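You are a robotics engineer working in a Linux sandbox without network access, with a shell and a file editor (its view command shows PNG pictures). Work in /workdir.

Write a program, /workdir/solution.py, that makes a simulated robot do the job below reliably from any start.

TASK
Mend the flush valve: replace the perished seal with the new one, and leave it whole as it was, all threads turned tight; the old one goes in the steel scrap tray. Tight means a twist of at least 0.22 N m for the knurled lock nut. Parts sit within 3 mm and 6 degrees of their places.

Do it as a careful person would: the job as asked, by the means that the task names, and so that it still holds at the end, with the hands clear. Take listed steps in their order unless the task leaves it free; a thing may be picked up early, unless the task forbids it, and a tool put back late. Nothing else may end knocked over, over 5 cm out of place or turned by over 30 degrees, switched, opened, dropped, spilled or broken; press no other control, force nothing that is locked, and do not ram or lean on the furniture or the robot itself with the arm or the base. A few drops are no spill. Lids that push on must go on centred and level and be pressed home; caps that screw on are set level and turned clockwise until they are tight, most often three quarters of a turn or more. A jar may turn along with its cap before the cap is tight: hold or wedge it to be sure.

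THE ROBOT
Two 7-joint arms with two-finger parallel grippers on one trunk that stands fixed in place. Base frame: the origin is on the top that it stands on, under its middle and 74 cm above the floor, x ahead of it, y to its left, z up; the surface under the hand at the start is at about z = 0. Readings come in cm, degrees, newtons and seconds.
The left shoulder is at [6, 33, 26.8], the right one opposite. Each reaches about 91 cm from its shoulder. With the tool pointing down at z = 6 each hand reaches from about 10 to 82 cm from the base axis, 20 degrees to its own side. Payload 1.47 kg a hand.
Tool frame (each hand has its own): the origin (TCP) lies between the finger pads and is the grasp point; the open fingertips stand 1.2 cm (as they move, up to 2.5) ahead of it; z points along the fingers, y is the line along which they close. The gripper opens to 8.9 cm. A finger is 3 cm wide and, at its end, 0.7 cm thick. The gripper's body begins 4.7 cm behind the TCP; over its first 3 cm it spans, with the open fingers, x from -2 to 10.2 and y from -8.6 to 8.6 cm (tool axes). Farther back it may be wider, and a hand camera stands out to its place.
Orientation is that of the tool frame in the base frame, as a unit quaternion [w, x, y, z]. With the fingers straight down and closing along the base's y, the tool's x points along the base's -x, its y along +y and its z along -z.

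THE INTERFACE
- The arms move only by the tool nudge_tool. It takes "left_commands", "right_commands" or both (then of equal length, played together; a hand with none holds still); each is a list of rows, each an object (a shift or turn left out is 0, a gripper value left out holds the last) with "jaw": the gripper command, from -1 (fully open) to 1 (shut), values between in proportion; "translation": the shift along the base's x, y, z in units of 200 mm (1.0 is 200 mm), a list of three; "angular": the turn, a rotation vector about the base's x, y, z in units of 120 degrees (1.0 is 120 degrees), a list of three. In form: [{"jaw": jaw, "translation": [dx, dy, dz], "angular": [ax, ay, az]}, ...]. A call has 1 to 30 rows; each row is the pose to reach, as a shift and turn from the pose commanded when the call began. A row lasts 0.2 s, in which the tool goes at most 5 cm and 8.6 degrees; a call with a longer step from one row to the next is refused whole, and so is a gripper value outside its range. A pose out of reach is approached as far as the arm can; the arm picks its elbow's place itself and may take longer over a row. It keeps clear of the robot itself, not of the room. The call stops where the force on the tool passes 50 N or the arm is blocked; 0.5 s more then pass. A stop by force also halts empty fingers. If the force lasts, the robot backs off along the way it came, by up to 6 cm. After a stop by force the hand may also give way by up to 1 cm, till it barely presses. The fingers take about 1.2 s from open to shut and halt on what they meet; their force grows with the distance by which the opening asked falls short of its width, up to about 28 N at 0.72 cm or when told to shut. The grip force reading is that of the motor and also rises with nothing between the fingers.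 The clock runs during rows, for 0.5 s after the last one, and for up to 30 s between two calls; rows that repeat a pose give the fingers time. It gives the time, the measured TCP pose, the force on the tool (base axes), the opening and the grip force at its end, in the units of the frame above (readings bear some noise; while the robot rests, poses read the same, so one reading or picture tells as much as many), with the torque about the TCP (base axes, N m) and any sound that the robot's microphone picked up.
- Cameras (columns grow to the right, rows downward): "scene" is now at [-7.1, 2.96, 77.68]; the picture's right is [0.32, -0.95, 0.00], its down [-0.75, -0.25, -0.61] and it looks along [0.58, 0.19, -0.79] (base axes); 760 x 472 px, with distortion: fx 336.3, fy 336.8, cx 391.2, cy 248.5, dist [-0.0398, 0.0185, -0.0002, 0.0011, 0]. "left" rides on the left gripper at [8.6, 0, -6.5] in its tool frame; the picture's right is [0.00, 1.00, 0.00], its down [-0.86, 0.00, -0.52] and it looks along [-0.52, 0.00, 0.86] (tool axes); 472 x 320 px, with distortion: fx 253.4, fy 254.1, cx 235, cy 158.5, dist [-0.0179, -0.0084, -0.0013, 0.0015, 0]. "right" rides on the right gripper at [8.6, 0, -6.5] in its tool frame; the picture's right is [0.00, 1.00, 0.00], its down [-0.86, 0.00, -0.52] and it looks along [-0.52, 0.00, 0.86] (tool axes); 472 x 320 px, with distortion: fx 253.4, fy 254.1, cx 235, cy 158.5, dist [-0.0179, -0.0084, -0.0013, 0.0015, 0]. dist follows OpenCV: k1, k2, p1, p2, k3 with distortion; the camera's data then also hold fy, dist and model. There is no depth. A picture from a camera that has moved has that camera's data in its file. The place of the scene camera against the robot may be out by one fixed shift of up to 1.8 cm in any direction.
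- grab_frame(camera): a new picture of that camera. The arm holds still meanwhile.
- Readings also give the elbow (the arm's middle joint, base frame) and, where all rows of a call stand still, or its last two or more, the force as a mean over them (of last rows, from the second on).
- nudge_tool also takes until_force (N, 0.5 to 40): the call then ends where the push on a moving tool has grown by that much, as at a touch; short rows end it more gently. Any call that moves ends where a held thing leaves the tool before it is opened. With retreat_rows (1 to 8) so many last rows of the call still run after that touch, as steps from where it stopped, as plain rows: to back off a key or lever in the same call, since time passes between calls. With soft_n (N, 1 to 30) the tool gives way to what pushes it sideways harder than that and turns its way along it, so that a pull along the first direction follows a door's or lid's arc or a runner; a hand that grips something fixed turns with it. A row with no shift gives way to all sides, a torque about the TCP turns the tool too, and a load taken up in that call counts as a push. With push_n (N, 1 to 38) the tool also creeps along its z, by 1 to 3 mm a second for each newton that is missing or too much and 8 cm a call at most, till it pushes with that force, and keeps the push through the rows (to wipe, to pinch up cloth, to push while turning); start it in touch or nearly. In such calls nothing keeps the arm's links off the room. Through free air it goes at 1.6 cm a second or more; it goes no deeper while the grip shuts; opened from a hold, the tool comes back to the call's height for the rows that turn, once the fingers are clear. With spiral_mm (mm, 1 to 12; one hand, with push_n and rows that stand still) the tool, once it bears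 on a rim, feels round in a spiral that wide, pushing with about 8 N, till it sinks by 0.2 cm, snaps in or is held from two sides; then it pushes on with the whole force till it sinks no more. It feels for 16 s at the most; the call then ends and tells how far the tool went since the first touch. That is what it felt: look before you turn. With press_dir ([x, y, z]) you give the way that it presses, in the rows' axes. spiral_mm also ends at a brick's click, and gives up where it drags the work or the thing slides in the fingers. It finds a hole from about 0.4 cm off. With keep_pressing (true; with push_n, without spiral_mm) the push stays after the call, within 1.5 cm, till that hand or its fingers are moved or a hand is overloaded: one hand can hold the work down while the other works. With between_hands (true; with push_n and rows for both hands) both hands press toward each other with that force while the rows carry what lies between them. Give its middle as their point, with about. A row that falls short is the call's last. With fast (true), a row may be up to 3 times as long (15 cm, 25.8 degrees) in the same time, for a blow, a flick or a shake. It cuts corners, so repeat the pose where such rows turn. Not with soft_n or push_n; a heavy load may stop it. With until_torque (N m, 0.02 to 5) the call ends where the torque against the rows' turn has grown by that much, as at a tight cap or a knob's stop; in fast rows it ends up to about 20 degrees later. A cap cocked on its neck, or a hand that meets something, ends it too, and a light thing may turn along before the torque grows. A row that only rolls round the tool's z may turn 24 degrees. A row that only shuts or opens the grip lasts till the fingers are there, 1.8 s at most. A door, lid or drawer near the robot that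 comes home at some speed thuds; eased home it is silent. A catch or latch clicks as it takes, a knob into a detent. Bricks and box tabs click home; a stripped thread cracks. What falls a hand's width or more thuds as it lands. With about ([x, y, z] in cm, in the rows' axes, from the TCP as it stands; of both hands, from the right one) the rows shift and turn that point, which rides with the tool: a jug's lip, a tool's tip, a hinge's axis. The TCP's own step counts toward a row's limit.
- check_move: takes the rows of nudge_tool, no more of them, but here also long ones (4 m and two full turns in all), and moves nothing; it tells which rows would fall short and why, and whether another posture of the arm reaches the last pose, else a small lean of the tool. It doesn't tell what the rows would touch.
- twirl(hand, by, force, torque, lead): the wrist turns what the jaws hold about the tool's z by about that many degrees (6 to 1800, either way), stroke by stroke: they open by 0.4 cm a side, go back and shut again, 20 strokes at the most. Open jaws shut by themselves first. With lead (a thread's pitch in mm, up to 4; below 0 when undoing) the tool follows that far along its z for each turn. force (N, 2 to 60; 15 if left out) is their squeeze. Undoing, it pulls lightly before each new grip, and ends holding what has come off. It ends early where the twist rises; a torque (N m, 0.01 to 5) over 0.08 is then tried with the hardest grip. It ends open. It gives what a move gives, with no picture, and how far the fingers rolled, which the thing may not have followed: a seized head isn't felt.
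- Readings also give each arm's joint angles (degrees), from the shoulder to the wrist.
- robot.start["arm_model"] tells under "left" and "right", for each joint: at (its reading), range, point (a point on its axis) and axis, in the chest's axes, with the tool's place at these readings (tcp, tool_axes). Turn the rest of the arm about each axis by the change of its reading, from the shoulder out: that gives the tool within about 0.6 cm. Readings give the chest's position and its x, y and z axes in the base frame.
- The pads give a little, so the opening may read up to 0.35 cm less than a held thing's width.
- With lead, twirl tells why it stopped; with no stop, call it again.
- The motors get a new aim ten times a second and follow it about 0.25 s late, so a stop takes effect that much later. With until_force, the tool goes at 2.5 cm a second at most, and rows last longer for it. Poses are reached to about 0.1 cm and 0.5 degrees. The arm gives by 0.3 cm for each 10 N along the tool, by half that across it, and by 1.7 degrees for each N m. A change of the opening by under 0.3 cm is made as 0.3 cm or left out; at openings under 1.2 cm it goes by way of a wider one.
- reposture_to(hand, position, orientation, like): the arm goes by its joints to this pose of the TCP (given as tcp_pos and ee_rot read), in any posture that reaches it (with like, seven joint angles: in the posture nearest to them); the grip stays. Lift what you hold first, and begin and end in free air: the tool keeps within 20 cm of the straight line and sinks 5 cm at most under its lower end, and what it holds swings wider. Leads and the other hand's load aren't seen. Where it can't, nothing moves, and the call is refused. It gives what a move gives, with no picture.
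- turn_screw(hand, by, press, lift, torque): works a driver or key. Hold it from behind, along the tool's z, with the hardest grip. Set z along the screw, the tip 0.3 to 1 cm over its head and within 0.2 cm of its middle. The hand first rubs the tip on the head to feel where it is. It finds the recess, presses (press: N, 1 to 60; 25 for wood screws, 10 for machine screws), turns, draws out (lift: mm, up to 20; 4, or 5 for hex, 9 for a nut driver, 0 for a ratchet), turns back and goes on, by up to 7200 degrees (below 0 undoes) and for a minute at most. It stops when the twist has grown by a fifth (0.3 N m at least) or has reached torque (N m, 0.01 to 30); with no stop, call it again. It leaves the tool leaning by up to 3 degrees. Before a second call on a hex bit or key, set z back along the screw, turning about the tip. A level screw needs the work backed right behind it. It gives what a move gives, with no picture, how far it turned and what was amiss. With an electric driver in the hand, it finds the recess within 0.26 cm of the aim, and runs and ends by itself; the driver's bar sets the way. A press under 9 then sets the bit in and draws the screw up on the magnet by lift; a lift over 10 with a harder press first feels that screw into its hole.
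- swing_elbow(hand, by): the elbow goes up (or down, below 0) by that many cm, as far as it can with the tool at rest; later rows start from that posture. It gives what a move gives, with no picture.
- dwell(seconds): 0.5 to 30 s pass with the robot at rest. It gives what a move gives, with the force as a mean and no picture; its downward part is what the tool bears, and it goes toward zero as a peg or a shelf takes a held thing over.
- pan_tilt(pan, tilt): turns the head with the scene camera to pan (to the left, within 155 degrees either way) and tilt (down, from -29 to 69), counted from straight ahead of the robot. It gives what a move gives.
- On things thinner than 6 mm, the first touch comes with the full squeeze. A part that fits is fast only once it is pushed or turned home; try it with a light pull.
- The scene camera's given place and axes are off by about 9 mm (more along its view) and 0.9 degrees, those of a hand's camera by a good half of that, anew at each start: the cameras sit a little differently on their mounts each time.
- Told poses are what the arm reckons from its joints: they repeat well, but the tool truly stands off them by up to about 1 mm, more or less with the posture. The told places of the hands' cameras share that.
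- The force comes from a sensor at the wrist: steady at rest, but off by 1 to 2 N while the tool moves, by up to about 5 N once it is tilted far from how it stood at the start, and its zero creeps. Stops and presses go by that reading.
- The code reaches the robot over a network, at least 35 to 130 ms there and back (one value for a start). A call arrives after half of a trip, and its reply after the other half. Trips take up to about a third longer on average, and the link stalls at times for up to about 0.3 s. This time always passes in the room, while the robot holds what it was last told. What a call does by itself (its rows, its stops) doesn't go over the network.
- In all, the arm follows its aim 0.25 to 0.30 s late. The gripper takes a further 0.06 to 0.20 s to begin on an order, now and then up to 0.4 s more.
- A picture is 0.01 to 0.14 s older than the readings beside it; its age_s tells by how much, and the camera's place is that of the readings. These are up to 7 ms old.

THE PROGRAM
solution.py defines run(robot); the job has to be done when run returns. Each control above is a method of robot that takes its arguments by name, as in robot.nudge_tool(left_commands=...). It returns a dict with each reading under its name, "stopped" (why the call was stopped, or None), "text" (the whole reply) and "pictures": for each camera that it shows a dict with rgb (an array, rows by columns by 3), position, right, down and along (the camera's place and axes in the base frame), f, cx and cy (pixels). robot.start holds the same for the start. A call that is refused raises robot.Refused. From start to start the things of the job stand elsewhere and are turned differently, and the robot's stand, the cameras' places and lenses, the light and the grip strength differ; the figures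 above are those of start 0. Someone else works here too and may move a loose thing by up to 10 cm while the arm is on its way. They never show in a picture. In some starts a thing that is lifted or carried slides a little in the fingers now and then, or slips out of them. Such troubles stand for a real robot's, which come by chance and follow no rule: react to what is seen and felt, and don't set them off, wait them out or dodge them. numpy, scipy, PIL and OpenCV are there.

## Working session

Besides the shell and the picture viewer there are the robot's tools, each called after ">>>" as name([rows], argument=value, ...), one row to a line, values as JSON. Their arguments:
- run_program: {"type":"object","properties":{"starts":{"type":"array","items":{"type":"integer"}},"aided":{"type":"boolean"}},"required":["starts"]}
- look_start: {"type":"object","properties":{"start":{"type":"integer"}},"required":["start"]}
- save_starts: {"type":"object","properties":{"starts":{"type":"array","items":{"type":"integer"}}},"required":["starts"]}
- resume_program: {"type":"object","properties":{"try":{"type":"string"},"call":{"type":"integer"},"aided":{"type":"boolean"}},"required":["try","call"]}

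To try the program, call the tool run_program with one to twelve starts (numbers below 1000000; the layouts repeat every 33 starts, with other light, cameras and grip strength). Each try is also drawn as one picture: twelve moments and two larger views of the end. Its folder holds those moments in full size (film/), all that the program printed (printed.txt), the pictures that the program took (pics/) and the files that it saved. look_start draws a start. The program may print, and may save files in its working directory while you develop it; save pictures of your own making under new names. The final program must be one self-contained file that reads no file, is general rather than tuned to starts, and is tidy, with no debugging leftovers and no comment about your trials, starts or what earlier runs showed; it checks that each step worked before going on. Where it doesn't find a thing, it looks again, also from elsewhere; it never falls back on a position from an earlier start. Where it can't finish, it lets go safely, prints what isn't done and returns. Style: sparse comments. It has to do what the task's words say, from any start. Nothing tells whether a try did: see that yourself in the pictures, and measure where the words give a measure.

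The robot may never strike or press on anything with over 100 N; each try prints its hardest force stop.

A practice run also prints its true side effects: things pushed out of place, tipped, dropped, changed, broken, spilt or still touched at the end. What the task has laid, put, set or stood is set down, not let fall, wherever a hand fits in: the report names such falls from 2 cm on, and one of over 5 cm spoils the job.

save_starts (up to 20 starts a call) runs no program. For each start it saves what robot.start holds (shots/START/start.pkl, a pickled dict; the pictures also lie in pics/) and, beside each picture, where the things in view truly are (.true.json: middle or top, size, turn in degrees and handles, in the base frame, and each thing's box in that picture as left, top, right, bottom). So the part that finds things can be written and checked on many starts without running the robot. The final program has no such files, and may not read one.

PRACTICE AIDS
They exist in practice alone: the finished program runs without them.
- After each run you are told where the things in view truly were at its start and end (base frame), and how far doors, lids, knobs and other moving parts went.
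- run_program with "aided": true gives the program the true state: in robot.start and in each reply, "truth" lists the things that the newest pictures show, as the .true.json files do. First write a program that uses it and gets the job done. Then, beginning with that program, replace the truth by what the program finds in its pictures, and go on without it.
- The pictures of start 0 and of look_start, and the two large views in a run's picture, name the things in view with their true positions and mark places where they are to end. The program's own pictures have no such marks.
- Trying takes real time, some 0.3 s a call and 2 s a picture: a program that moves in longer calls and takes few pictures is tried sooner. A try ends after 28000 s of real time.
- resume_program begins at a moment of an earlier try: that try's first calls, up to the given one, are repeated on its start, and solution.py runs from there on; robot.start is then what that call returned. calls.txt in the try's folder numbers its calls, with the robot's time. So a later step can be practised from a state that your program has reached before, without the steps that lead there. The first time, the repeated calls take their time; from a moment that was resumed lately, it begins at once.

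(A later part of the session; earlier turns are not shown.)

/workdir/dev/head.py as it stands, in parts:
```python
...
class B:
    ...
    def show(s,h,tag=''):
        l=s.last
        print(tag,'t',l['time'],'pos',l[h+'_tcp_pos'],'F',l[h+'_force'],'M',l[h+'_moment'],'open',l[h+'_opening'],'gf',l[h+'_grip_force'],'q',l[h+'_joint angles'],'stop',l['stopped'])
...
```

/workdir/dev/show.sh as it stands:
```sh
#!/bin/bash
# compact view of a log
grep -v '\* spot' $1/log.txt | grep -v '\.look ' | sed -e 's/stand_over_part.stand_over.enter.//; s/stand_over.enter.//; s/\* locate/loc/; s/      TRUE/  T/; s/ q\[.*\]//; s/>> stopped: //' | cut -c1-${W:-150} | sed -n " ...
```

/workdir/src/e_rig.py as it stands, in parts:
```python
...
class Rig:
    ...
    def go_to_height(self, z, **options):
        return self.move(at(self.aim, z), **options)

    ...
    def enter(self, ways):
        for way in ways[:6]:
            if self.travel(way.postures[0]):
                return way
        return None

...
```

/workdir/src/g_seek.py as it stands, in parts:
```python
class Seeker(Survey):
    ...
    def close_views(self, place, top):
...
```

>>> run_program(starts=[1,2,3,5,7,8,13,16], aided=true)

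```text
start 1: the program ran to its end; ended at 266 s after 175 calls; force stops 0; side effects: none; picture: runs/028_start1/film.png
truly, at the start (base frame, cm): flush valve base middle [15.8, 16.5, 8.1], turned -160.0 degrees; new seal middle [13.7, -0.2, 2.3], turned -57.0 degrees; valve housing middle [15.8, 16.5, 7.8], turned -160.0 degrees; knurled lock nut middle [15.8, 16.5, 15.2], turned -160.0 degrees; valve leaflet middle [47.2, 22.9, 13.3], turned -75.0 degrees; small t-shirt middle [42.8, -16.1, 3.2], its own corners (two of the hem, then the upper outer ends) [[34.9, -16.5, 0.1], [42.1, -15.7, 0.1], [47.7, -25.9, 0.1], [37.3, -8.4, 0.1]], the middle of its top edge [51.2, -18.3, 0.5], 21% lying open; steel scrap tray middle [12.4, 56.1, 1.4], turned -59.0 degrees; purple towel middle [40.8, 62.3, 1.8], its own corners [[38.6, 69.0, 0.3], [31.6, 54.3, 0.3], [52.6, 52.5, 0.3], [40.6, 67.7, 4.8]], 32% lying open; seal board middle [13.7, -0.2, 1.4], turned -57.0 degrees
truly, at the end (base frame, cm): flush valve base middle [16.0, 16.4, 8.1], turned -156.0 degrees; new seal middle [13.7, -0.2, 2.3], turned -57.0 degrees; overflow tube middle [16.0, 16.4, 8.2], turned -156.0 degrees; valve float middle [16.0, 16.4, 6.0], turned -156.0 degrees; valve housing middle [16.0, 16.4, 7.8], turned -156.0 degrees; knurled lock nut middle [26.0, 8.6, 1.7], turned -122.0 degrees; perished seal middle [16.0, 16.4, 3.5], turned -156.0 degrees; valve leaflet middle [47.2, 22.9, 13.3], turned -75.0 degrees; seal board middle [13.7, -0.2, 1.4], turned -57.0 degrees; small t-shirt middle [42.8, -16.1, 3.2], its own corners (two of the hem, then the upper outer ends) [[34.9, -16.5, 0.1], [42.1, -15.7, 0.1], [47.7, -25.9, 0.1], [37.3, -8.4, 0.1]], the middle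 of its top edge [51.2, -18.3, 0.5], 21% lying open
! drop lock nut at 120 set_aside [26.  9. 22.]
Trying again: the lock nut slipped out of the fingers
Trying again: the lock nut lies where the hand can't take it
Trying again: the lock nut lies where the hand can't take it
Trying again: the lock nut lies where the hand can't take it
Trying again: the lock nut lies where the hand can't take it
Trying again: the lock nut lies where the hand can't take it
Trying again: the lock nut lies where the hand can't take it
Stopped: the lock nut lies where the hand can't take it
Not done: take off the lock nut; take off the housing; take off the overflow tube; lay the perished seal in the scrap tray; put on the new seal; put on the overflow tube; put on the housing; screw the lock nut on tight
calls 173 sim 265.5 real 477

start 2: the program ran to its end; ended at 644 s after 376 calls; force stops 0; side effects: none; picture: runs/028_start2/film.png
truly, at the start (base frame, cm): flush valve base middle [49.4, 26.3, 8.1], turned 158.0 degrees; new seal middle [29.4, 18.7, 2.3], turned -169.0 degrees; overflow tube middle [49.4, 26.3, 8.2], turned 158.0 degrees; valve float middle [49.4, 26.3, 6.0], turned 158.0 degrees; valve housing middle [49.4, 26.3, 7.8], turned 158.0 degrees; knurled lock nut middle [49.4, 26.3, 15.2], turned 158.0 degrees; perished seal middle [49.4, 26.3, 3.5], turned 158.0 degrees; scrap top [77.5, 11.9, 0.4], turned 166.0 degrees; valve leaflet middle [50.7, -15.2, 13.3], turned 164.0 degrees; seal board middle [29.4, 18.7, 1.4], turned -169.0 degrees
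truly, at the end (base frame, cm): flush valve base middle [49.2, 26.3, 8.1], turned 161.0 degrees; new seal middle [49.2, 26.2, 3.5], turned -121.0 degrees; overflow tube middle [49.2, 26.3, 8.2], turned 62.0 degrees; valve float middle [49.2, 26.1, 6.0], turned 61.0 degrees; valve housing middle [49.3, 26.2, 7.8], turned 50.0 degrees; knurled lock nut middle [49.2, 26.3, 15.2], turned -91.0 degrees; perished seal middle [77.2, 12.1, 0.7], turned 24.0 degrees; scrap top [77.5, 11.9, 0.4], turned 166.0 degrees; valve leaflet middle [50.7, -15.2, 13.3], turned 164.0 degrees; seal board middle [29.4, 18.7, 1.4], turned -169.0 degrees; steel scrap tray middle [77.5, 11.9, 1.4], turned 166.0 degrees
! drop lock nut at 76 set_aside [50. 22. 21.]
Trying again: the lock nut slipped out of the fingers
! drop housing at 108 set_aside [56. 26. 30.]
Trying again: the housing slipped out of the fingers
! drop overflow tube at 142 set_aside [53. 27. 27.]
Trying again: the overflow tube slipped out of the fingers
Trying again: the thread doesn't take the lock nut this way up
The seal is replaced and the lock nut is tight.
calls 370 sim 643.7 real 1051

start 3: the program ran to its end; ended at 616 s after 370 calls; force stops 0; side effects: none; picture: runs/028_start3/film.png
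truly, at the start (base frame, cm): flush valve base middle [10.7, 15.7, 8.1], turned 91.0 degrees; valve housing middle [10.7, 15.7, 7.8], turned 91.0 degrees; knurled lock nut middle [10.7, 15.7, 15.2], turned 91.0 degrees; scrap top [28.0, -15.3, 0.4], turned 109.0 degrees; steel scrap tray middle [28.0, -15.3, 1.4], turned 109.0 degrees
truly, at the end (base frame, cm): flush valve base middle [9.7, 15.7, 8.1], turned 92.0 degrees; new seal middle [9.7, 15.6, 3.5], turned -13.0 degrees; overflow tube middle [9.7, 15.7, 8.2], turned 12.0 degrees; valve float middle [9.6, 15.6, 6.0], turned 12.0 degrees; valve housing middle [9.6, 15.7, 7.8], turned -159.0 degrees; knurled lock nut middle [9.7, 15.7, 15.2], turned -141.0 degrees; perished seal middle [28.2, -15.3, 0.7], turned -162.0 degrees; scrap top [28.0, -15.3, 0.4], turned 109.0 degrees; valve leaflet middle [-17.7, 21.9, 13.3], turned 84.0 degrees; purple towel middle [-10.8, -22.3, 1.8], its own corners [[-8.6, -29.0, 0.3], [-1.6, -14.3, 0.3], [-22.6, -12.5, 0.3], [-10.6, -27.7, 4.8]], 32% lying open; seal board middle [21.2, 44.0, 1.4], turned 65.0 degrees
truly, parts that move: radiator bleed key turns from 0 (shut) to 90 (open) degrees: -0 at the start, -0 to -0 on the way, -0 at the end
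! drop housing at 133 set_aside [19. 17. 29.]
Trying again: the housing slipped out of the fingers
! drop overflow tube at 164 set_aside [12. 12. 28.]
Trying again: the overflow tube slipped out of the fingers
Trying again: the overflow tube can't be gripped
The seal is replaced and the lock nut is tight.
calls 366 sim 616.0 real 1100

start 5: the program ran to its end; ended at 425 s after 245 calls; force stops 0; side effects: none; picture: runs/028_start5/film.png
truly, at the start (base frame, cm): flush valve base middle [51.1, 23.5, 8.1], turned 127.0 degrees; new seal middle [20.8, 23.1, 2.3], turned -172.0 degrees; overflow tube middle [51.1, 23.5, 8.2], turned 127.0 degrees; valve float middle [51.1, 23.5, 6.0], turned 127.0 degrees; valve housing middle [51.1, 23.5, 7.8], turned 127.0 degrees; knurled lock nut middle [51.1, 23.5, 15.2], turned 127.0 degrees; perished seal middle [51.1, 23.5, 3.5], turned 127.0 degrees; scrap top [83.3, 28.3, 0.4], turned -168.0 degrees; valve leaflet middle [57.6, -17.8, 13.3], turned 169.0 degrees; small t-shirt middle [13.9, -12.8, 3.2], its own corners (two of the hem, then the upper outer ends) [[13.5, -4.9, 0.1], [14.3, -12.1, 0.1], [4.1, -17.7, 0.1], [21.6, -7.3, 0.1]], the middle of its top edge [11.7, -21.2, 0.5], 21% lying open; seal board middle [20.8, 23.1, 1.4], turned -172.0 degrees
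truly, at the end (base frame, cm): flush valve base middle [50.3, 23.4, 8.1], turned 130.0 degrees; new seal middle [50.3, 23.4, 3.5], turned -141.0 degrees; valve housing middle [50.2, 23.4, 7.8], turned 129.0 degrees; knurled lock nut middle [50.3, 23.4, 15.2], turned -95.0 degrees; perished seal middle [83.0, 28.2, 0.7], turned 150.0 degrees; scrap top [83.3, 28.3, 0.4], turned -168.0 degrees; valve leaflet middle [57.6, -17.8, 13.3], turned 169.0 degrees; candle middle [40.0, -59.0, 29.8], turned -180.0 degrees; seal board middle [20.8, 23.1, 1.4], turned -172.0 degrees; steel scrap tray middle [83.3, 28.3, 1.4], turned -168.0 degrees
! drop overflow tube at 103 set_aside [53. 24. 27.]
The seal is replaced and the lock nut is tight.
calls 243 sim 424.9 real 780

start 7: the program ran to its end; ended at 446 s after 366 calls; force stops 0; side effects: none; picture: runs/028_start7/film.png
truly, at the start (base frame, cm): flush valve base middle [3.0, -19.4, 8.1], turned -99.0 degrees; valve housing middle [3.0, -19.4, 7.8], turned -99.0 degrees; knurled lock nut middle [3.0, -19.4, 15.2], turned -99.0 degrees; scrap top [17.6, 6.4, 0.4], turned -76.0 degrees; valve leaflet middle [39.7, -27.4, 13.3], turned -93.0 degrees; small t-shirt middle [37.8, -61.1, 3.2], its own corners (two of the hem, then the upper outer ends) [[29.9, -61.5, 0.1], [37.1, -60.7, 0.1], [42.7, -70.9, 0.1], [32.3, -53.4, 0.1]], the middle of its top edge [46.2, -63.3, 0.5], 21% lying open; purple towel middle [35.8, 17.3, 1.8], its own corners [[33.6, 24.0, 0.3], [26.6, 9.3, 0.3], [47.6, 7.5, 0.3], [35.6, 22.7, 4.8]], 32% lying open; steel scrap tray middle [17.6, 6.4, 1.4], turned -76.0 degrees; seal board middle [9.2, -52.4, 1.4], turned -112.0 degrees
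truly, at the end (base frame, cm): flush valve base middle [3.2, -19.3, 8.1], turned -97.0 degrees; new seal middle [9.2, -52.4, 2.3], turned -112.0 degrees; overflow tube middle [15.8, -40.1, 2.0], turned 164.0 degrees; valve float middle [15.4, -41.5, 2.1], turned 162.0 degrees; valve housing middle [18.0, -19.4, 6.6], turned -111.0 degrees; knurled lock nut middle [15.0, -10.5, 0.8], turned -76.0 degrees; perished seal middle [3.2, -19.3, 3.5], turned -97.0 degrees; scrap top [17.6, 6.4, 0.4], turned -76.0 degrees; seal board middle [9.2, -52.4, 1.4], turned -112.0 degrees; valve leaflet middle [39.7, -27.4, 13.3], turned -93.0 degrees; radiator bleed key middle [67.6, 19.5, 0.0], turned to -0.0 degrees (shut 0.0, open 90.0); small t-shirt middle [37.8, -61.1, 3.2], its own corners (two of the hem, then the upper outer ends) [[29.9, -61.5, 0.1], [37.1, -60.7, 0.1], [42.7, -70.9, 0.1], [32.3, -53.4, 0.1]], the middle of its top edge [46.2, -63.3, 0.5], 21% lying open; purple towel middle [35.8, 17.3, 1.8], its own corners [[33.6, 24.0, 0.3], [26.6, 9.3, 0.3], [47.6, 7.5, 0.3], [35.6, 22.7, 4.8]], 32% lying open
truly, parts that move: radiator bleed key turns from 0 (shut) to 90 (open) degrees: -0 at the start, -0 to -0 on the way, -0 at the end
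! drop overflow tube at 158 set_aside [ 13. -47.  26.]
Trying again: the overflow tube slipped out of the fingers
Trying again: the overflow tube lies where the hand can't take it
Trying again: the overflow tube lies where the hand can't take it
Trying again: the overflow tube lies where the hand can't take it
Trying again: the overflow tube lies where the hand can't take it
Trying again: the overflow tube lies where the hand can't take it
Trying again: the overflow tube lies where the hand can't take it
Stopped: the overflow tube lies where the hand can't take it
Not done: take off the overflow tube; lay the perished seal in the scrap tray; put on the new seal; put on the overflow tube; put on the housing; screw the lock nut on tight
calls 364 sim 446.3 real 747

start 8: the program ran to its end; ended at 738 s after 440 calls; force stops 0; side effects: none; picture: runs/028_start8/film.png
truly, at the start (base frame, cm): flush valve base middle [39.5, 5.7, 8.1], turned 137.0 degrees; new seal middle [24.6, 28.1, 2.3], turned -166.0 degrees; overflow tube middle [39.5, 5.7, 8.2], turned 137.0 degrees; valve float middle [39.5, 5.7, 6.0], turned 137.0 degrees; valve housing middle [39.5, 5.7, 7.8], turned 137.0 degrees; knurled lock nut middle [39.5, 5.7, 15.2], turned 137.0 degrees; perished seal middle [39.5, 5.7, 3.5], turned 137.0 degrees; scrap top [82.5, 27.5, 0.4], turned -163.0 degrees; valve leaflet middle [57.6, -15.8, 13.3], turned 174.0 degrees; seal board middle [24.6, 28.1, 1.4], turned -166.0 degrees; small t-shirt middle [13.9, -12.8, 3.2], its own corners (two of the hem, then the upper outer ends) [[13.5, -4.9, 0.1], [14.3, -12.1, 0.1], [4.1, -17.7, 0.1], [21.6, -7.3, 0.1]], the middle of its top edge [11.7, -21.2, 0.5], 21% lying open
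truly, at the end (base frame, cm): flush valve base middle [39.1, 6.0, 8.1], turned 143.0 degrees; new seal middle [39.1, 6.1, 3.5], turned -88.0 degrees; overflow tube middle [39.1, 6.1, 8.2], turned 137.0 degrees; valve housing middle [39.1, 6.1, 7.8], turned -127.0 degrees; knurled lock nut middle [39.1, 6.0, 15.2], turned 25.0 degrees; perished seal middle [82.9, 27.7, 0.7], turned -178.0 degrees; scrap top [82.6, 27.5, 0.4], turned -163.0 degrees; valve leaflet middle [57.6, -15.8, 13.3], turned 174.0 degrees; seal board middle [24.6, 28.1, 1.4], turned -166.0 degrees; small t-shirt middle [13.9, -12.8, 3.2], its own corners (two of the hem, then the upper outer ends) [[13.5, -4.9, 0.1], [14.3, -12.1, 0.1], [4.1, -17.7, 0.1], [21.6, -7.3, 0.1]], the middle of its top edge [11.7, -21.2, 0.5], 21% lying open
! drop lock nut at 107 set_aside [44. 13. 21.]
Trying again: the lock nut slipped out of the fingers
! drop overflow tube at 195 take [39.  6. 19.]
Trying again: the overflow tube slipped out of the fingers
! drop housing at 278 take [55. 11. 18.]
Trying again: the housing slipped out of the fingers
Trying again: the thread doesn't take the lock nut this way up
The seal is replaced and the lock nut is tight.
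calls 434 sim 738.2 real 1265

start 13: the program ran to its end; ended at 690 s after 433 calls; force stops 0; side effects: none; picture: runs/028_start13/film.png
truly, at the start (base frame, cm): flush valve base middle [22.9, -40.3, 8.1], turned -130.0 degrees; new seal middle [4.9, -50.1, 2.3], turned -114.0 degrees; overflow tube middle [22.9, -40.3, 8.2], turned -130.0 degrees; valve float middle [22.9, -40.3, 6.0], turned -130.0 degrees; valve housing middle [22.9, -40.3, 7.8], turned -130.0 degrees; knurled lock nut middle [22.9, -40.3, 15.2], turned -130.0 degrees; perished seal middle [22.9, -40.3, 3.5], turned -130.0 degrees; scrap top [13.4, 9.5, 0.4], turned -76.0 degrees; valve leaflet middle [42.9, -24.1, 13.3], turned -96.0 degrees; seal board middle [4.9, -50.1, 1.4], turned -114.0 degrees; purple towel middle [35.8, 17.2, 1.8], its own corners [[33.6, 24.0, 0.3], [26.6, 9.3, 0.3], [47.6, 7.5, 0.3], [35.6, 22.7, 4.8]], 32% lying open; small t-shirt middle [37.8, -61.1, 3.2], its own corners (two of the hem, then the upper outer ends) [[29.9, -61.5, 0.1], [37.1, -60.7, 0.1], [42.7, -70.9, 0.1], [32.3, -53.4, 0.1]], the middle of its top edge [46.2, -63.3, 0.5], 21% lying open; steel scrap tray middle [13.4, 9.5, 1.4], turned -76.0 degrees
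truly, at the end (base frame, cm): flush valve base middle [23.1, -40.5, 8.1], turned -125.0 degrees; new seal middle [23.1, -40.5, 3.5], turned -143.0 degrees; overflow tube middle [23.2, -40.5, 8.2], turned -11.0 degrees; valve float middle [23.3, -40.5, 6.0], turned -21.0 degrees; valve housing middle [23.2, -40.4, 7.8], turned -33.0 degrees; knurled lock nut middle [16.4, -21.1, 0.8], turned 8.0 degrees; perished seal middle [13.6, 9.2, 0.7], turned -53.0 degrees; scrap top [13.4, 9.5, 0.4], turned -76.0 degrees; valve leaflet middle [42.9, -24.1, 13.3], turned -96.0 degrees; radiator bleed key middle [67.6, 19.5, 0.0], turned to -0.0 degrees (shut 0.0, open 90.0); steel scrap tray middle [13.4, 9.5, 1.4], turned -76.0 degrees; purple towel middle [35.8, 17.2, 1.8], its own corners [[33.6, 24.0, 0.3], [26.6, 9.3, 0.3], [47.6, 7.5, 0.3], [35.6, 22.7, 4.8]], 32% lying open; seal board middle [4.9, -50.1, 1.4], turned -114.0 degrees
truly, parts that move: radiator bleed key turns from 0 (shut) to 90 (open) degrees: -0 at the start, -0 to -0 on the way, -0 at the end
! drop lock nut at 128 set_aside [ 21. -61.  31.]
Trying again: the lock nut slipped out of the fingers
! drop housing at 162 set_aside [ 16. -56.  28.]
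Trying again: the housing slipped out of the fingers
! drop overflow tube at 200 set_aside [ 24. -52.  30.]
Trying again: the overflow tube slipped out of the fingers
Trying again: no clear way to the lock nut
Trying again: no clear way to the lock nut
Trying again: the lock nut can't be gripped
Trying again: no clear way to the lock nut
Trying again: no clear way to the lock nut
Trying again: no clear way to the lock nut
Trying again: no clear way to the lock nut
Stopped: no clear way to the lock nut
Not done: screw the lock nut on tight
calls 427 sim 690.1 real 1116

start 16: the program ran to its end; ended at 364 s after 197 calls; force stops 0; side effects: none; picture: runs/028_start16/film.png
truly, at the start (base frame, cm): flush valve base middle [47.1, 19.1, 8.1], turned 165.0 degrees; new seal middle [25.0, 25.3, 2.3], turned 166.0 degrees; overflow tube middle [47.1, 19.1, 8.2], turned 165.0 degrees; valve float middle [47.1, 19.1, 6.0], turned 165.0 degrees; valve housing middle [47.1, 19.1, 7.8], turned 165.0 degrees; knurled lock nut middle [47.1, 19.1, 15.2], turned 165.0 degrees; perished seal middle [47.1, 19.1, 3.5], turned 165.0 degrees; scrap top [84.2, 30.4, 0.4], turned 172.0 degrees; valve leaflet middle [51.0, -15.4, 13.3], turned 171.0 degrees; seal board middle [25.0, 25.3, 1.4], turned 166.0 degrees; purple towel middle [92.3, -10.8, 1.8], its own corners [[99.0, -8.6, 0.3], [84.3, -1.6, 0.3], [82.5, -22.6, 0.3], [97.7, -10.6, 4.8]], 32% lying open
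truly, at the end (base frame, cm): flush valve base middle [47.0, 19.2, 8.1], turned 167.0 degrees; new seal middle [25.0, 25.3, 2.3], turned 166.0 degrees; overflow tube middle [68.7, 27.4, 2.0], turned 110.0 degrees; valve float middle [69.4, 27.8, 2.1], turned 115.0 degrees; valve housing middle [61.5, 10.5, 6.6], turned 144.0 degrees; knurled lock nut middle [36.0, 7.5, 0.8], turned -75.0 degrees; perished seal middle [47.0, 19.2, 3.5], turned 167.0 degrees; scrap top [84.2, 30.4, 0.4], turned 172.0 degrees; valve leaflet middle [51.0, -15.4, 13.3], turned 171.0 degrees; steel scrap tray middle [84.2, 30.4, 1.4], turned 172.0 degrees; candle middle [40.0, -59.0, 29.8], turned -180.0 degrees
! drop housing at 91 set_aside [53. 16. 30.]
Trying again: the housing slipped out of the fingers
! drop overflow tube at 122 set_aside [53. 22. 27.]
Trying again: the overflow tube slipped out of the fingers
Trying again: the overflow tube lies where the hand can't take it
Trying again: the overflow tube can't be gripped
Trying again: the overflow tube lies where the hand can't take it
Trying again: the overflow tube can't be gripped
Trying again: the overflow tube lies where the hand can't take it
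Trying again: the overflow tube can't be gripped
Stopped: the overflow tube can't be gripped
Not done: take off the overflow tube; lay the perished seal in the scrap tray; put on the new seal; put on the overflow tube; put on the housing; screw the lock nut on tight
calls 193 sim 363.6 real 584
```

```bash
cd /workdir && cat > dev/brief.sh <<'EOF'
#!/bin/bash
# brief.sh RUN PATTERN N : the N lines after the first match
W=${W:-135} dev/show.sh runs/$1 | sed -e 's/ t=[0-9.]*//; s/ cpu=[0-9.]*//; s/ Mz[-0-9.]*//; s/go_to_height.move/z/; s/close_views.enter.travel/cv/; s/recover\.//; s/stopped in row.*/STOP/' | awk -v n=$3 "/$2/{f=1} f{print; if(++k>=n) exit}"
EOF
chmod +x dev/brief.sh; dev/brief.sh 028_start7 INJECTED 26; echo; dev/brief.sh 028_start16 'DROP over' 42; echo; dev/brief.sh 028_start5 'DROP over' 14
```

```text
    ! INJECTED DROP overflow tube
158 set_aside.travel R p[12.97 -47.46 26.50] az119 F[-0.1 0.5 0.0] w0.00
  T tube[15.8, -40.1, 2.0]/164.0/tilt92
159 grip R p[12.97 -47.46 26.49] az119 F[0.0 0.4 -0.3] w4.37
160 z R p[12.96 -47.45 30.03] az119 F[0.0 0.3 -0.2] w4.37
161 grip R p[12.98 -47.46 30.02] az119 F[0.2 0.4 -0.4] w8.88
162 hunt.scout.travel R p[22.97 -50.00 38.01] az135 F[-0.2 0.5 -0.1] w8.88
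    * sightings [(0.65, [15.9, -39.7, 2.2, -80.4, 29.3]), (0.53, [13.4, -40.3, 2.2, -41.9, -75.4]), (0.52, [15.2, -44.1, 2.2, 89.6, -9.
164 hunt.cv REFUSED it found no way there; nothing moved
165 hunt.cv R p[19.07 -43.77 28.44] az172 F[0.1 0.5 -0.4] w8.88
166 hunt.cv REFUSED it found no way there; nothing moved
167 hunt.cv R p[17.33 -41.51 23.30] az-169 F[-0.1 0.5 -0.2] w8.88
168 hunt.cv REFUSED it found no way there; nothing moved
169 hunt.cv R p[23.21 -50.91 34.73] az82 F[-0.1 0.4 -0.2] w8.88
170 hunt.cv REFUSED it found no way there; nothing moved
171 hunt.cv R p[19.66 -46.35 25.32] az52 F[0.3 0.4 -0.4] w8.88
172 hunt.cv REFUSED it found no way there; nothing moved
173 hunt.cv REFUSED it found no way there; nothing moved
174 hunt.cv REFUSED it found no way there; nothing moved
175 hunt.cv REFUSED it found no way there; nothing moved
176 hunt.cv REFUSED it found no way there; nothing moved
177 hunt.cv R p[17.85 -43.21 21.29] az85 F[0.1 0.3 -0.3] w8.88
178 hunt.cv REFUSED it found no way there; nothing moved
179 hunt.cv R p[16.98 -41.52 19.58] az102 F[-0.1 0.3 -0.5] w8.88
180 hunt.cv REFUSED it found no way there; nothing moved
181 hunt.cv REFUSED it found no way there; nothing moved

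    ! INJECTED DROP overflow tube
122 set_aside.travel L p[53.09 21.51 27.09] az111 F[-0.2 0.1 0.3] w0.00
  T tube[68.6, 27.4, 2.0]/108.0/tilt92
123 grip L p[53.09 21.51 27.09] az111 F[-0.3 0.0 0.2] w4.40
124 z L p[53.08 21.54 29.97] az111 F[-0.1 0.0 0.0] w4.40
125 grip L p[53.12 21.53 30.02] az111 F[-0.1 0.1 0.1] w8.88
126 hunt.scout.travel L p[57.37 24.91 38.02] az135 F[0.2 -0.1 -0.1] w8.88
    * sightings [(0.6, [67.3, 26.8, 2.2, 39.1, -83.7]), (0.42, [69.8, 27.9, 4.5, 0.0, 0.0])]
128 hunt.cv L p[67.32 26.73 18.00] az120 F[0.1 0.1 0.0] w8.88
130 hunt.cv L p[67.32 26.77 17.99] az-150 F[-0.1 0.2 0.0] w8.88
    * fit_part (0.71, [68.86, 27.55, 2.03, -42.64, 88.51], 2)
    * slanted_grasps []
132 z L p[67.29 26.77 29.87] az-150 F[-0.2 -0.1 -0.6] w8.88
133 grip L p[67.30 26.78 29.99] az-150 F[0.0 -0.1 0.0] w8.88
134 hunt.scout.travel L p[57.35 24.97 37.99] az-135 F[-0.5 0.3 0.1] w8.88
    * sightings [(0.56, [71.5, 28.7, 2.2, -36.9, 74.5]), (0.53, [68.4, 27.5, 2.2, 40.9, -74.0]), (0.39, [69.6, 27.9, 4.5, 0.0, 0.0])]
136 hunt.cv L p[71.48 28.74 18.00] az-90 F[-0.1 0.1 0.2] w8.88
138 hunt.cv L p[71.48 28.65 18.01] az180 F[0.0 0.0 0.0] w8.88
    * fit_part (0.75, [67.74, 27.04, 1.99, 43.49, -89.24], 0)
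    * slanted_grasps [(15, 26, 177), (19, 26, 164), (27, 26, 177), (28, -154, 29)]
140 pick_up.travel L p[65.08 25.75 18.89] az26 F[-0.3 0.1 -0.1] w8.88
141 pick_up.grip L p[65.08 25.75 18.88] az26 F[-0.3 0.1 -0.1] w5.00
142 pick_up.z L p[65.03 25.71 11.32] az26 F[-0.6 0.2 -0.2] w5.00
143 pick_up.close_in.lower.z L p[65.05 25.71 3.92] az26 F[-0.2 0.2 0.1] w5.00
144 pick_up.close_in.lower.z L p[65.01 25.73 2.94] az26 F[-0.3 0.2 -0.2] w5.00
145 pick_up.close_in.shut_on.grip L p[65.02 25.74 2.94] az26 F[-0.4 0.3 0.0] w4.24
  T tube[68.6, 27.4, 2.0]/110.0/tilt92
146 pick_up.close_in.grip L p[65.02 25.74 2.92] az26 F[-0.2 0.2 -0.1] w4.32
147 z L p[65.01 25.80 29.95] az26 F[-0.3 0.2 -0.8] w4.32
  T tube[68.6, 27.4, 2.0]/109.0/tilt92
148 grip L p[65.06 25.78 29.96] az26 F[-0.4 0.3 -0.2] w8.88
149 hunt.scout.travel L p[57.37 24.86 38.00] az45 F[-0.2 0.1 0.1] w8.88
    * sightings [(0.71, [67.3, 26.8, 2.2, 35.2, -72.0]), (0.47, [68.9, 27.5, 4.5, 0.0, 0.0]), (0.27, [86.7, -5.6, 2.2, 70.7, 49.4])]
151 hunt.cv L p[67.35 26.77 17.95] az60 F[-0.1 0.5 0.1] w8.88
153 hunt.cv L p[67.33 26.80 17.97] az150 F[0.0 0.1 0.0] w8.88
    * fit_part (0.73, [68.9, 27.62, 1.79, -41.64, 85.57], 2)
    * slanted_grasps []
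155 z L p[67.33 26.77 30.03] az150 F[-0.2 0.1 -0.1] w8.88
156 grip L p[67.31 26.77 29.98] az150 F[-0.1 0.1 -0.4] w8.88
157 hunt.scout.travel L p[52.30 9.35 38.02] az135 F[-0.2 -0.1 -0.1] w8.88
    * sightings [(0.69, [67.3, 26.6, 2.2, 40.6, -72.2]), (0.22, [66.9, 39.9, 2.2, -88.2, 32.8]), (0.16, [62.1, 40.7, 2.2, -87.5, 17.1])
159 hunt.cv L p[67.33 26.56 18.07] az150 F[-0.2 0.2 -0.2] w8.88

    ! INJECTED DROP overflow tube
103 set_aside.travel L p[52.67 24.19 26.73] az-60 F[-0.3 0.4 0.3] w2.32
  T tube[52.8, 23.9, 20.6]/135.0/tilt1 old[50.8, 23.4, 3.5]/129.0
104 set_aside.travel L p[56.96 4.55 26.41] az-90 F[-0.4 0.4 -0.3] w2.32
  T tube[56.9, 4.3, 20.3]/105.0/tilt2
105 set_aside.touch_down.z L p[56.97 4.45 11.70] az-90 F[-0.4 0.5 -0.2] w2.32
  T tube[56.9, 4.2, 5.6]/105.0/tilt2
106 set_aside.touch_down.lower.z L p[57.03 4.43 10.73] az-90 F[0.2 0.3 0.8] w2.32 >> STOP
  T tube[57.0, 4.1, 4.6]/105.0/tilt1
107 set_aside.touch_down.lower.z L p[57.06 4.44 10.73] az-90 F[0.0 0.6 1.0] w2.32 >> STOP
  T tube[57.0, 4.2, 4.6]/105.0/tilt1
    * touch_down (2.23, 'pitch', 90.0, 'hold', 8.5)
108 set_aside.let_go L p[57.03 4.47 10.83] az-90 F[0.0 0.8 0.5] w3.65
  T tube[56.9, 4.2, 4.5]/106.0
```

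```bash
cd /workdir && dev/brief.sh 028_start13 'DROP lock' 24 | tail -20; echo ...; grep -n 'screw_on\|take\.\|recover' runs/028_start13/log.txt | awk -F: '$1>440' | head -1;  W=150 dev/show.sh runs/028_start13 | tail -150 | grep -v 'scout\|close_views\|sightings' | sed -e 's/ t=[0-9.]*//; s/ Mz[-0-9.]*//; s/go_to_height.move/z/' | head -64
```

```text
130 z R p[20.87 -61.38 30.64] az39 F[0.1 -0.3 -0.4] w5.28
131 grip R p[20.87 -61.38 30.63] az39 F[0.2 -0.2 -0.1] w8.88
132 hunt.scout.travel R p[12.19 -56.15 37.98] az45 F[-0.3 -0.2 -0.4] w8.88
    * sightings [(0.98, [16.6, -50.6, 0.8, 0.0, 0.0]), (0.88, [16.4, -50.8, 1.7, -93.9, 41.6]), (0.87, [16.5, -50.8, 1.7, -10.3, 102.3]
134 hunt.cv R p[16.58 -50.63 11.66] az0 F[-0.5 -0.2 -0.3] w8.88
136 hunt.cv R p[16.56 -50.60 11.59] az90 F[0.0 -0.3 -0.4] w8.88
    * fit_part (1.03, [16.5, -50.66, 0.8, 0.0, 0.0], 0)
    * slanted_grasps [(10, 60, 78), (11, 120, 78), (13, 90, 78), (15, 60, 65)]
138 pick_up.travel R p[16.38 -50.92 18.87] az60 F[0.0 -0.4 -0.8] w8.88
139 pick_up.grip R p[16.37 -50.92 18.87] az60 F[0.0 -0.4 -0.8] w5.88
140 pick_up.z R p[16.34 -50.81 10.15] az60 F[0.4 -0.1 -0.1] w5.88
141 pick_up.close_in.lower.z R p[16.38 -50.88 3.88] az60 F[-0.1 -0.3 -0.4] w5.88
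142 pick_up.close_in.lower.z R p[16.36 -50.87 2.86] az60 F[0.0 0.0 -0.3] w5.88
143 pick_up.close_in.shut_on.grip R p[16.36 -50.87 2.86] az60 F[0.0 0.1 -0.4] w3.31
  T nut[16.5, -50.7, 0.8]/-144.0/tilt180
144 pick_up.lift.z R p[16.35 -50.84 18.85] az60 F[0.2 -0.3 -0.7] w3.31
  T nut[16.5, -50.7, 16.8]/-144.0/tilt180
145 set_aside.travel R p[24.05 -44.51 51.95] az118 F[-0.1 -0.3 -0.7] w3.31
  T nut[24.4, -45.9, 50.5]/-82.0/tilt131
146 set_aside.travel R p[18.16 -17.91 20.71] az-150 F[0.1 -0.3 -0.9] w3.31
...
447:288 t=461.1 cpu=0.7 take.stand_over_part.stand_over.enter.travel R p[21.84 -48.82 22.99] az38 F[0.2 0.2 -0.4] Mz-0.010 w3.64 q[-60 -65 -5 166 17 73 73]
309 recover.grip R p[23.27 -40.30 29.99] az135 F[0.3 -0.2 -0.5] w8.88
    * fit_part (1.04, [18.2, -17.93, 0.8, 0.0, 0.0], 0)
    * slanted_grasps [(6, 240, 78), (6, 210, 78), (7, 30, 102), (8, 300, 65)]
316 cpu=2.0 recover.pick_up.travel R p[18.32 -17.71 18.80] az-120 F[-0.3 -0.3 -0.6] w8.88
317 recover.pick_up.grip R p[18.32 -17.71 18.80] az-120 F[-0.2 -0.2 -0.6] w5.88
318 recover.pick_up.z R p[18.27 -17.73 10.18] az-120 F[-0.1 -0.2 -0.3] w5.88
319 recover.pick_up.close_in.lower.z R p[18.30 -17.72 3.87] az-120 F[-0.1 -0.4 -0.1] w5.88
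320 recover.pick_up.close_in.lower.z R p[18.31 -17.70 2.84] az-120 F[-0.1 -0.1 -0.7] w5.88
321 recover.pick_up.close_in.shut_on.grip R p[18.32 -17.69 2.84] az-120 F[-0.2 0.2 -0.4] w3.31
  T nut[18.2, -17.9, 0.8]/7.0/tilt180
322 recover.pick_up.lift.z R p[18.30 -17.75 18.86] az-120 F[-0.4 -0.1 -0.4] w3.31
  T nut[18.1, -18.0, 16.9]/7.0/tilt180
323 set_aside.travel R p[19.66 -17.78 20.77] az-120 F[0.0 -0.1 -0.6] w3.31
  T nut[19.5, -18.1, 18.8]/7.0/tilt180
324 set_aside.touch_down.z R p[19.59 -17.84 6.01] az-120 F[-0.5 0.1 -0.5] w3.31
  T nut[19.4, -18.1, 4.0]/7.0/tilt180
325 set_aside.touch_down.lower.z R p[19.59 -17.79 2.83] az-120 F[-0.4 -0.3 0.9] w3.31 >> stopped in row 10 (right hand
  T nut[19.4, -18.1, 0.8]/7.0/tilt180
    * touch_down (-0.03, 'pitch', 78.0, 'hold', 2.86)
326 set_aside.let_go R p[19.60 -17.78 2.82] az-120 F[-0.1 0.2 -0.3] w4.63
327 set_aside.let_go.z R p[19.56 -17.87 7.04] az-120 F[0.1 0.1 -0.5] w4.63
328 recover.grip R p[19.57 -17.85 7.12] az-120 F[-0.2 -0.1 -0.5] w5.33
329 recover.z R p[19.59 -17.77 30.01] az-120 F[-0.1 0.0 -0.7] w5.33
330 recover.grip R p[19.67 -17.82 29.99] az-120 F[0.1 -0.3 -0.5] w8.88
    * fit_part (1.03, [19.52, -18.03, 0.8, 0.0, 0.0], 0)
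    * slanted_grasps [(4, 240, 78), (5, 270, 78), (6, 210, 78), (6, 60, 102)]
337 cpu=1.7 recover.pick_up.travel R p[19.64 -17.85 18.77] az-120 F[0.0 -0.1 -0.4] w8.88
338 recover.pick_up.grip R p[19.64 -17.85 18.86] az-120 F[0.2 0.1 -0.6] w5.88
339 recover.pick_up.z R p[19.61 -17.83 10.18] az-120 F[-0.3 0.1 -0.4] w5.88
340 recover.pick_up.close_in.lower.z R p[19.67 -17.80 3.82] az-120 F[0.1 0.2 -0.5] w5.88
  T nut[20.6, -23.0, 0.8]/7.0/tilt180
341 recover.pick_up.close_in.lower.z R p[19.64 -17.79 2.84] az-120 F[-0.2 0.0 -0.6] w5.88
342 recover.pick_up.close_in.shut_on.grip R p[19.64 -17.79 2.83] az-120 F[-0.3 0.0 -0.7] w0.00
343 recover.pick_up.close_in.grip R p[19.64 -17.79 2.83] az-120 F[-0.2 0.0 -0.6] w5.35
344 recover.z R p[19.60 -17.84 29.97] az-120 F[0.2 0.0 -0.3] w5.35
345 recover.grip R p[19.61 -17.84 29.96] az-120 F[0.2 -0.1 -0.5] w8.83
    * fit_part (1.06, [20.69, -23.01, 0.8, 0.0, 0.0], 0)
    * slanted_grasps [(8, 270, 65), (11, 300, 50), (11, 90, 115), (11, 270, 50)]
352 cpu=1.6 recover.pick_up.travel R p[20.75 -22.45 19.07] az-90 F[-0.1 0.1 -0.8] w8.83
353 recover.pick_up.grip R p[20.75 -22.45 19.07] az-90 F[0.0 0.2 -0.7] w5.83
354 recover.pick_up.z R p[20.71 -22.46 10.41] az-90 F[-0.2 -0.1 -0.4] w5.83
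355 recover.pick_up.close_in.lower.z R p[20.66 -22.49 4.04] az-90 F[-0.3 -0.1 -0.7] w5.83
356 recover.pick_up.close_in.lower.z R p[20.69 -22.48 3.06] az-90 F[-0.3 -0.3 -0.7] w5.83
357 recover.pick_up.close_in.shut_on.grip R p[20.68 -22.48 3.06] az-90 F[-0.5 -0.3 -0.6] w3.31
  T nut[20.7, -23.0, 0.8]/7.0/tilt180
358 recover.pick_up.lift.z R p[20.63 -22.51 19.00] az-90 F[-0.2 0.0 -1.1] w3.31
  T nut[20.6, -23.1, 16.8]/7.0/tilt180
359 set_aside.travel R p[16.49 -20.45 20.90] az-90 F[-0.4 0.0 -0.8] w3.31
  T nut[16.5, -21.0, 18.7]/7.0/tilt180
360 set_aside.touch_down.z R p[16.50 -20.46 6.25] az-90 F[-0.2 -0.2 -1.0] w3.31
  T nut[16.5, -21.0, 4.0]/7.0/tilt180
361 set_aside.touch_down.lower.z R p[16.55 -20.39 3.04] az-90 F[-0.3 0.1 0.3] w3.31 >> stopped in row 10 (right hand):
  T nut[16.5, -21.0, 0.8]/7.0/tilt180
    * touch_down (0.04, 'pitch', 65.0, 'hold', 3.0)
362 set_aside.let_go R p[16.55 -20.39 3.04] az-90 F[-0.2 -0.2 -0.6] w4.63
363 set_aside.let_go.z R p[16.45 -20.51 7.11] az-90 F[0.2 0.0 -0.6] w4.63
364 cpu=0.3 recover.grip R p[16.45 -20.49 7.11] az-90 F[0.1 0.2 -0.8] w5.33
365 recover.z R p[16.54 -20.47 29.94] az-90 F[-0.1 -0.4 -0.9] w5.33
366 recover.grip R p[16.55 -20.46 30.05] az-90 F[-0.1 -0.1 -1.0] w8.88
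    * fit_part (1.06, [16.62, -20.92, 0.8, 0.0, 0.0], 0)
    * slanted_grasps [(7, 240, 65), (7, 270, 65), (8, 90, 115), (11, 270, 50)]
373 cpu=2.2 recover.pick_up.travel R p[16.92 -20.41 19.09] az-120 F[0.0 -0.1 -0.5] w8.88
374 recover.pick_up.grip R p[16.90 -20.41 19.01] az-120 F[-0.4 -0.3 -0.5] w5.88
375 recover.pick_up.z R p[16.84 -20.49 10.34] az-120 F[-0.6 -0.1 -0.8] w5.88
```

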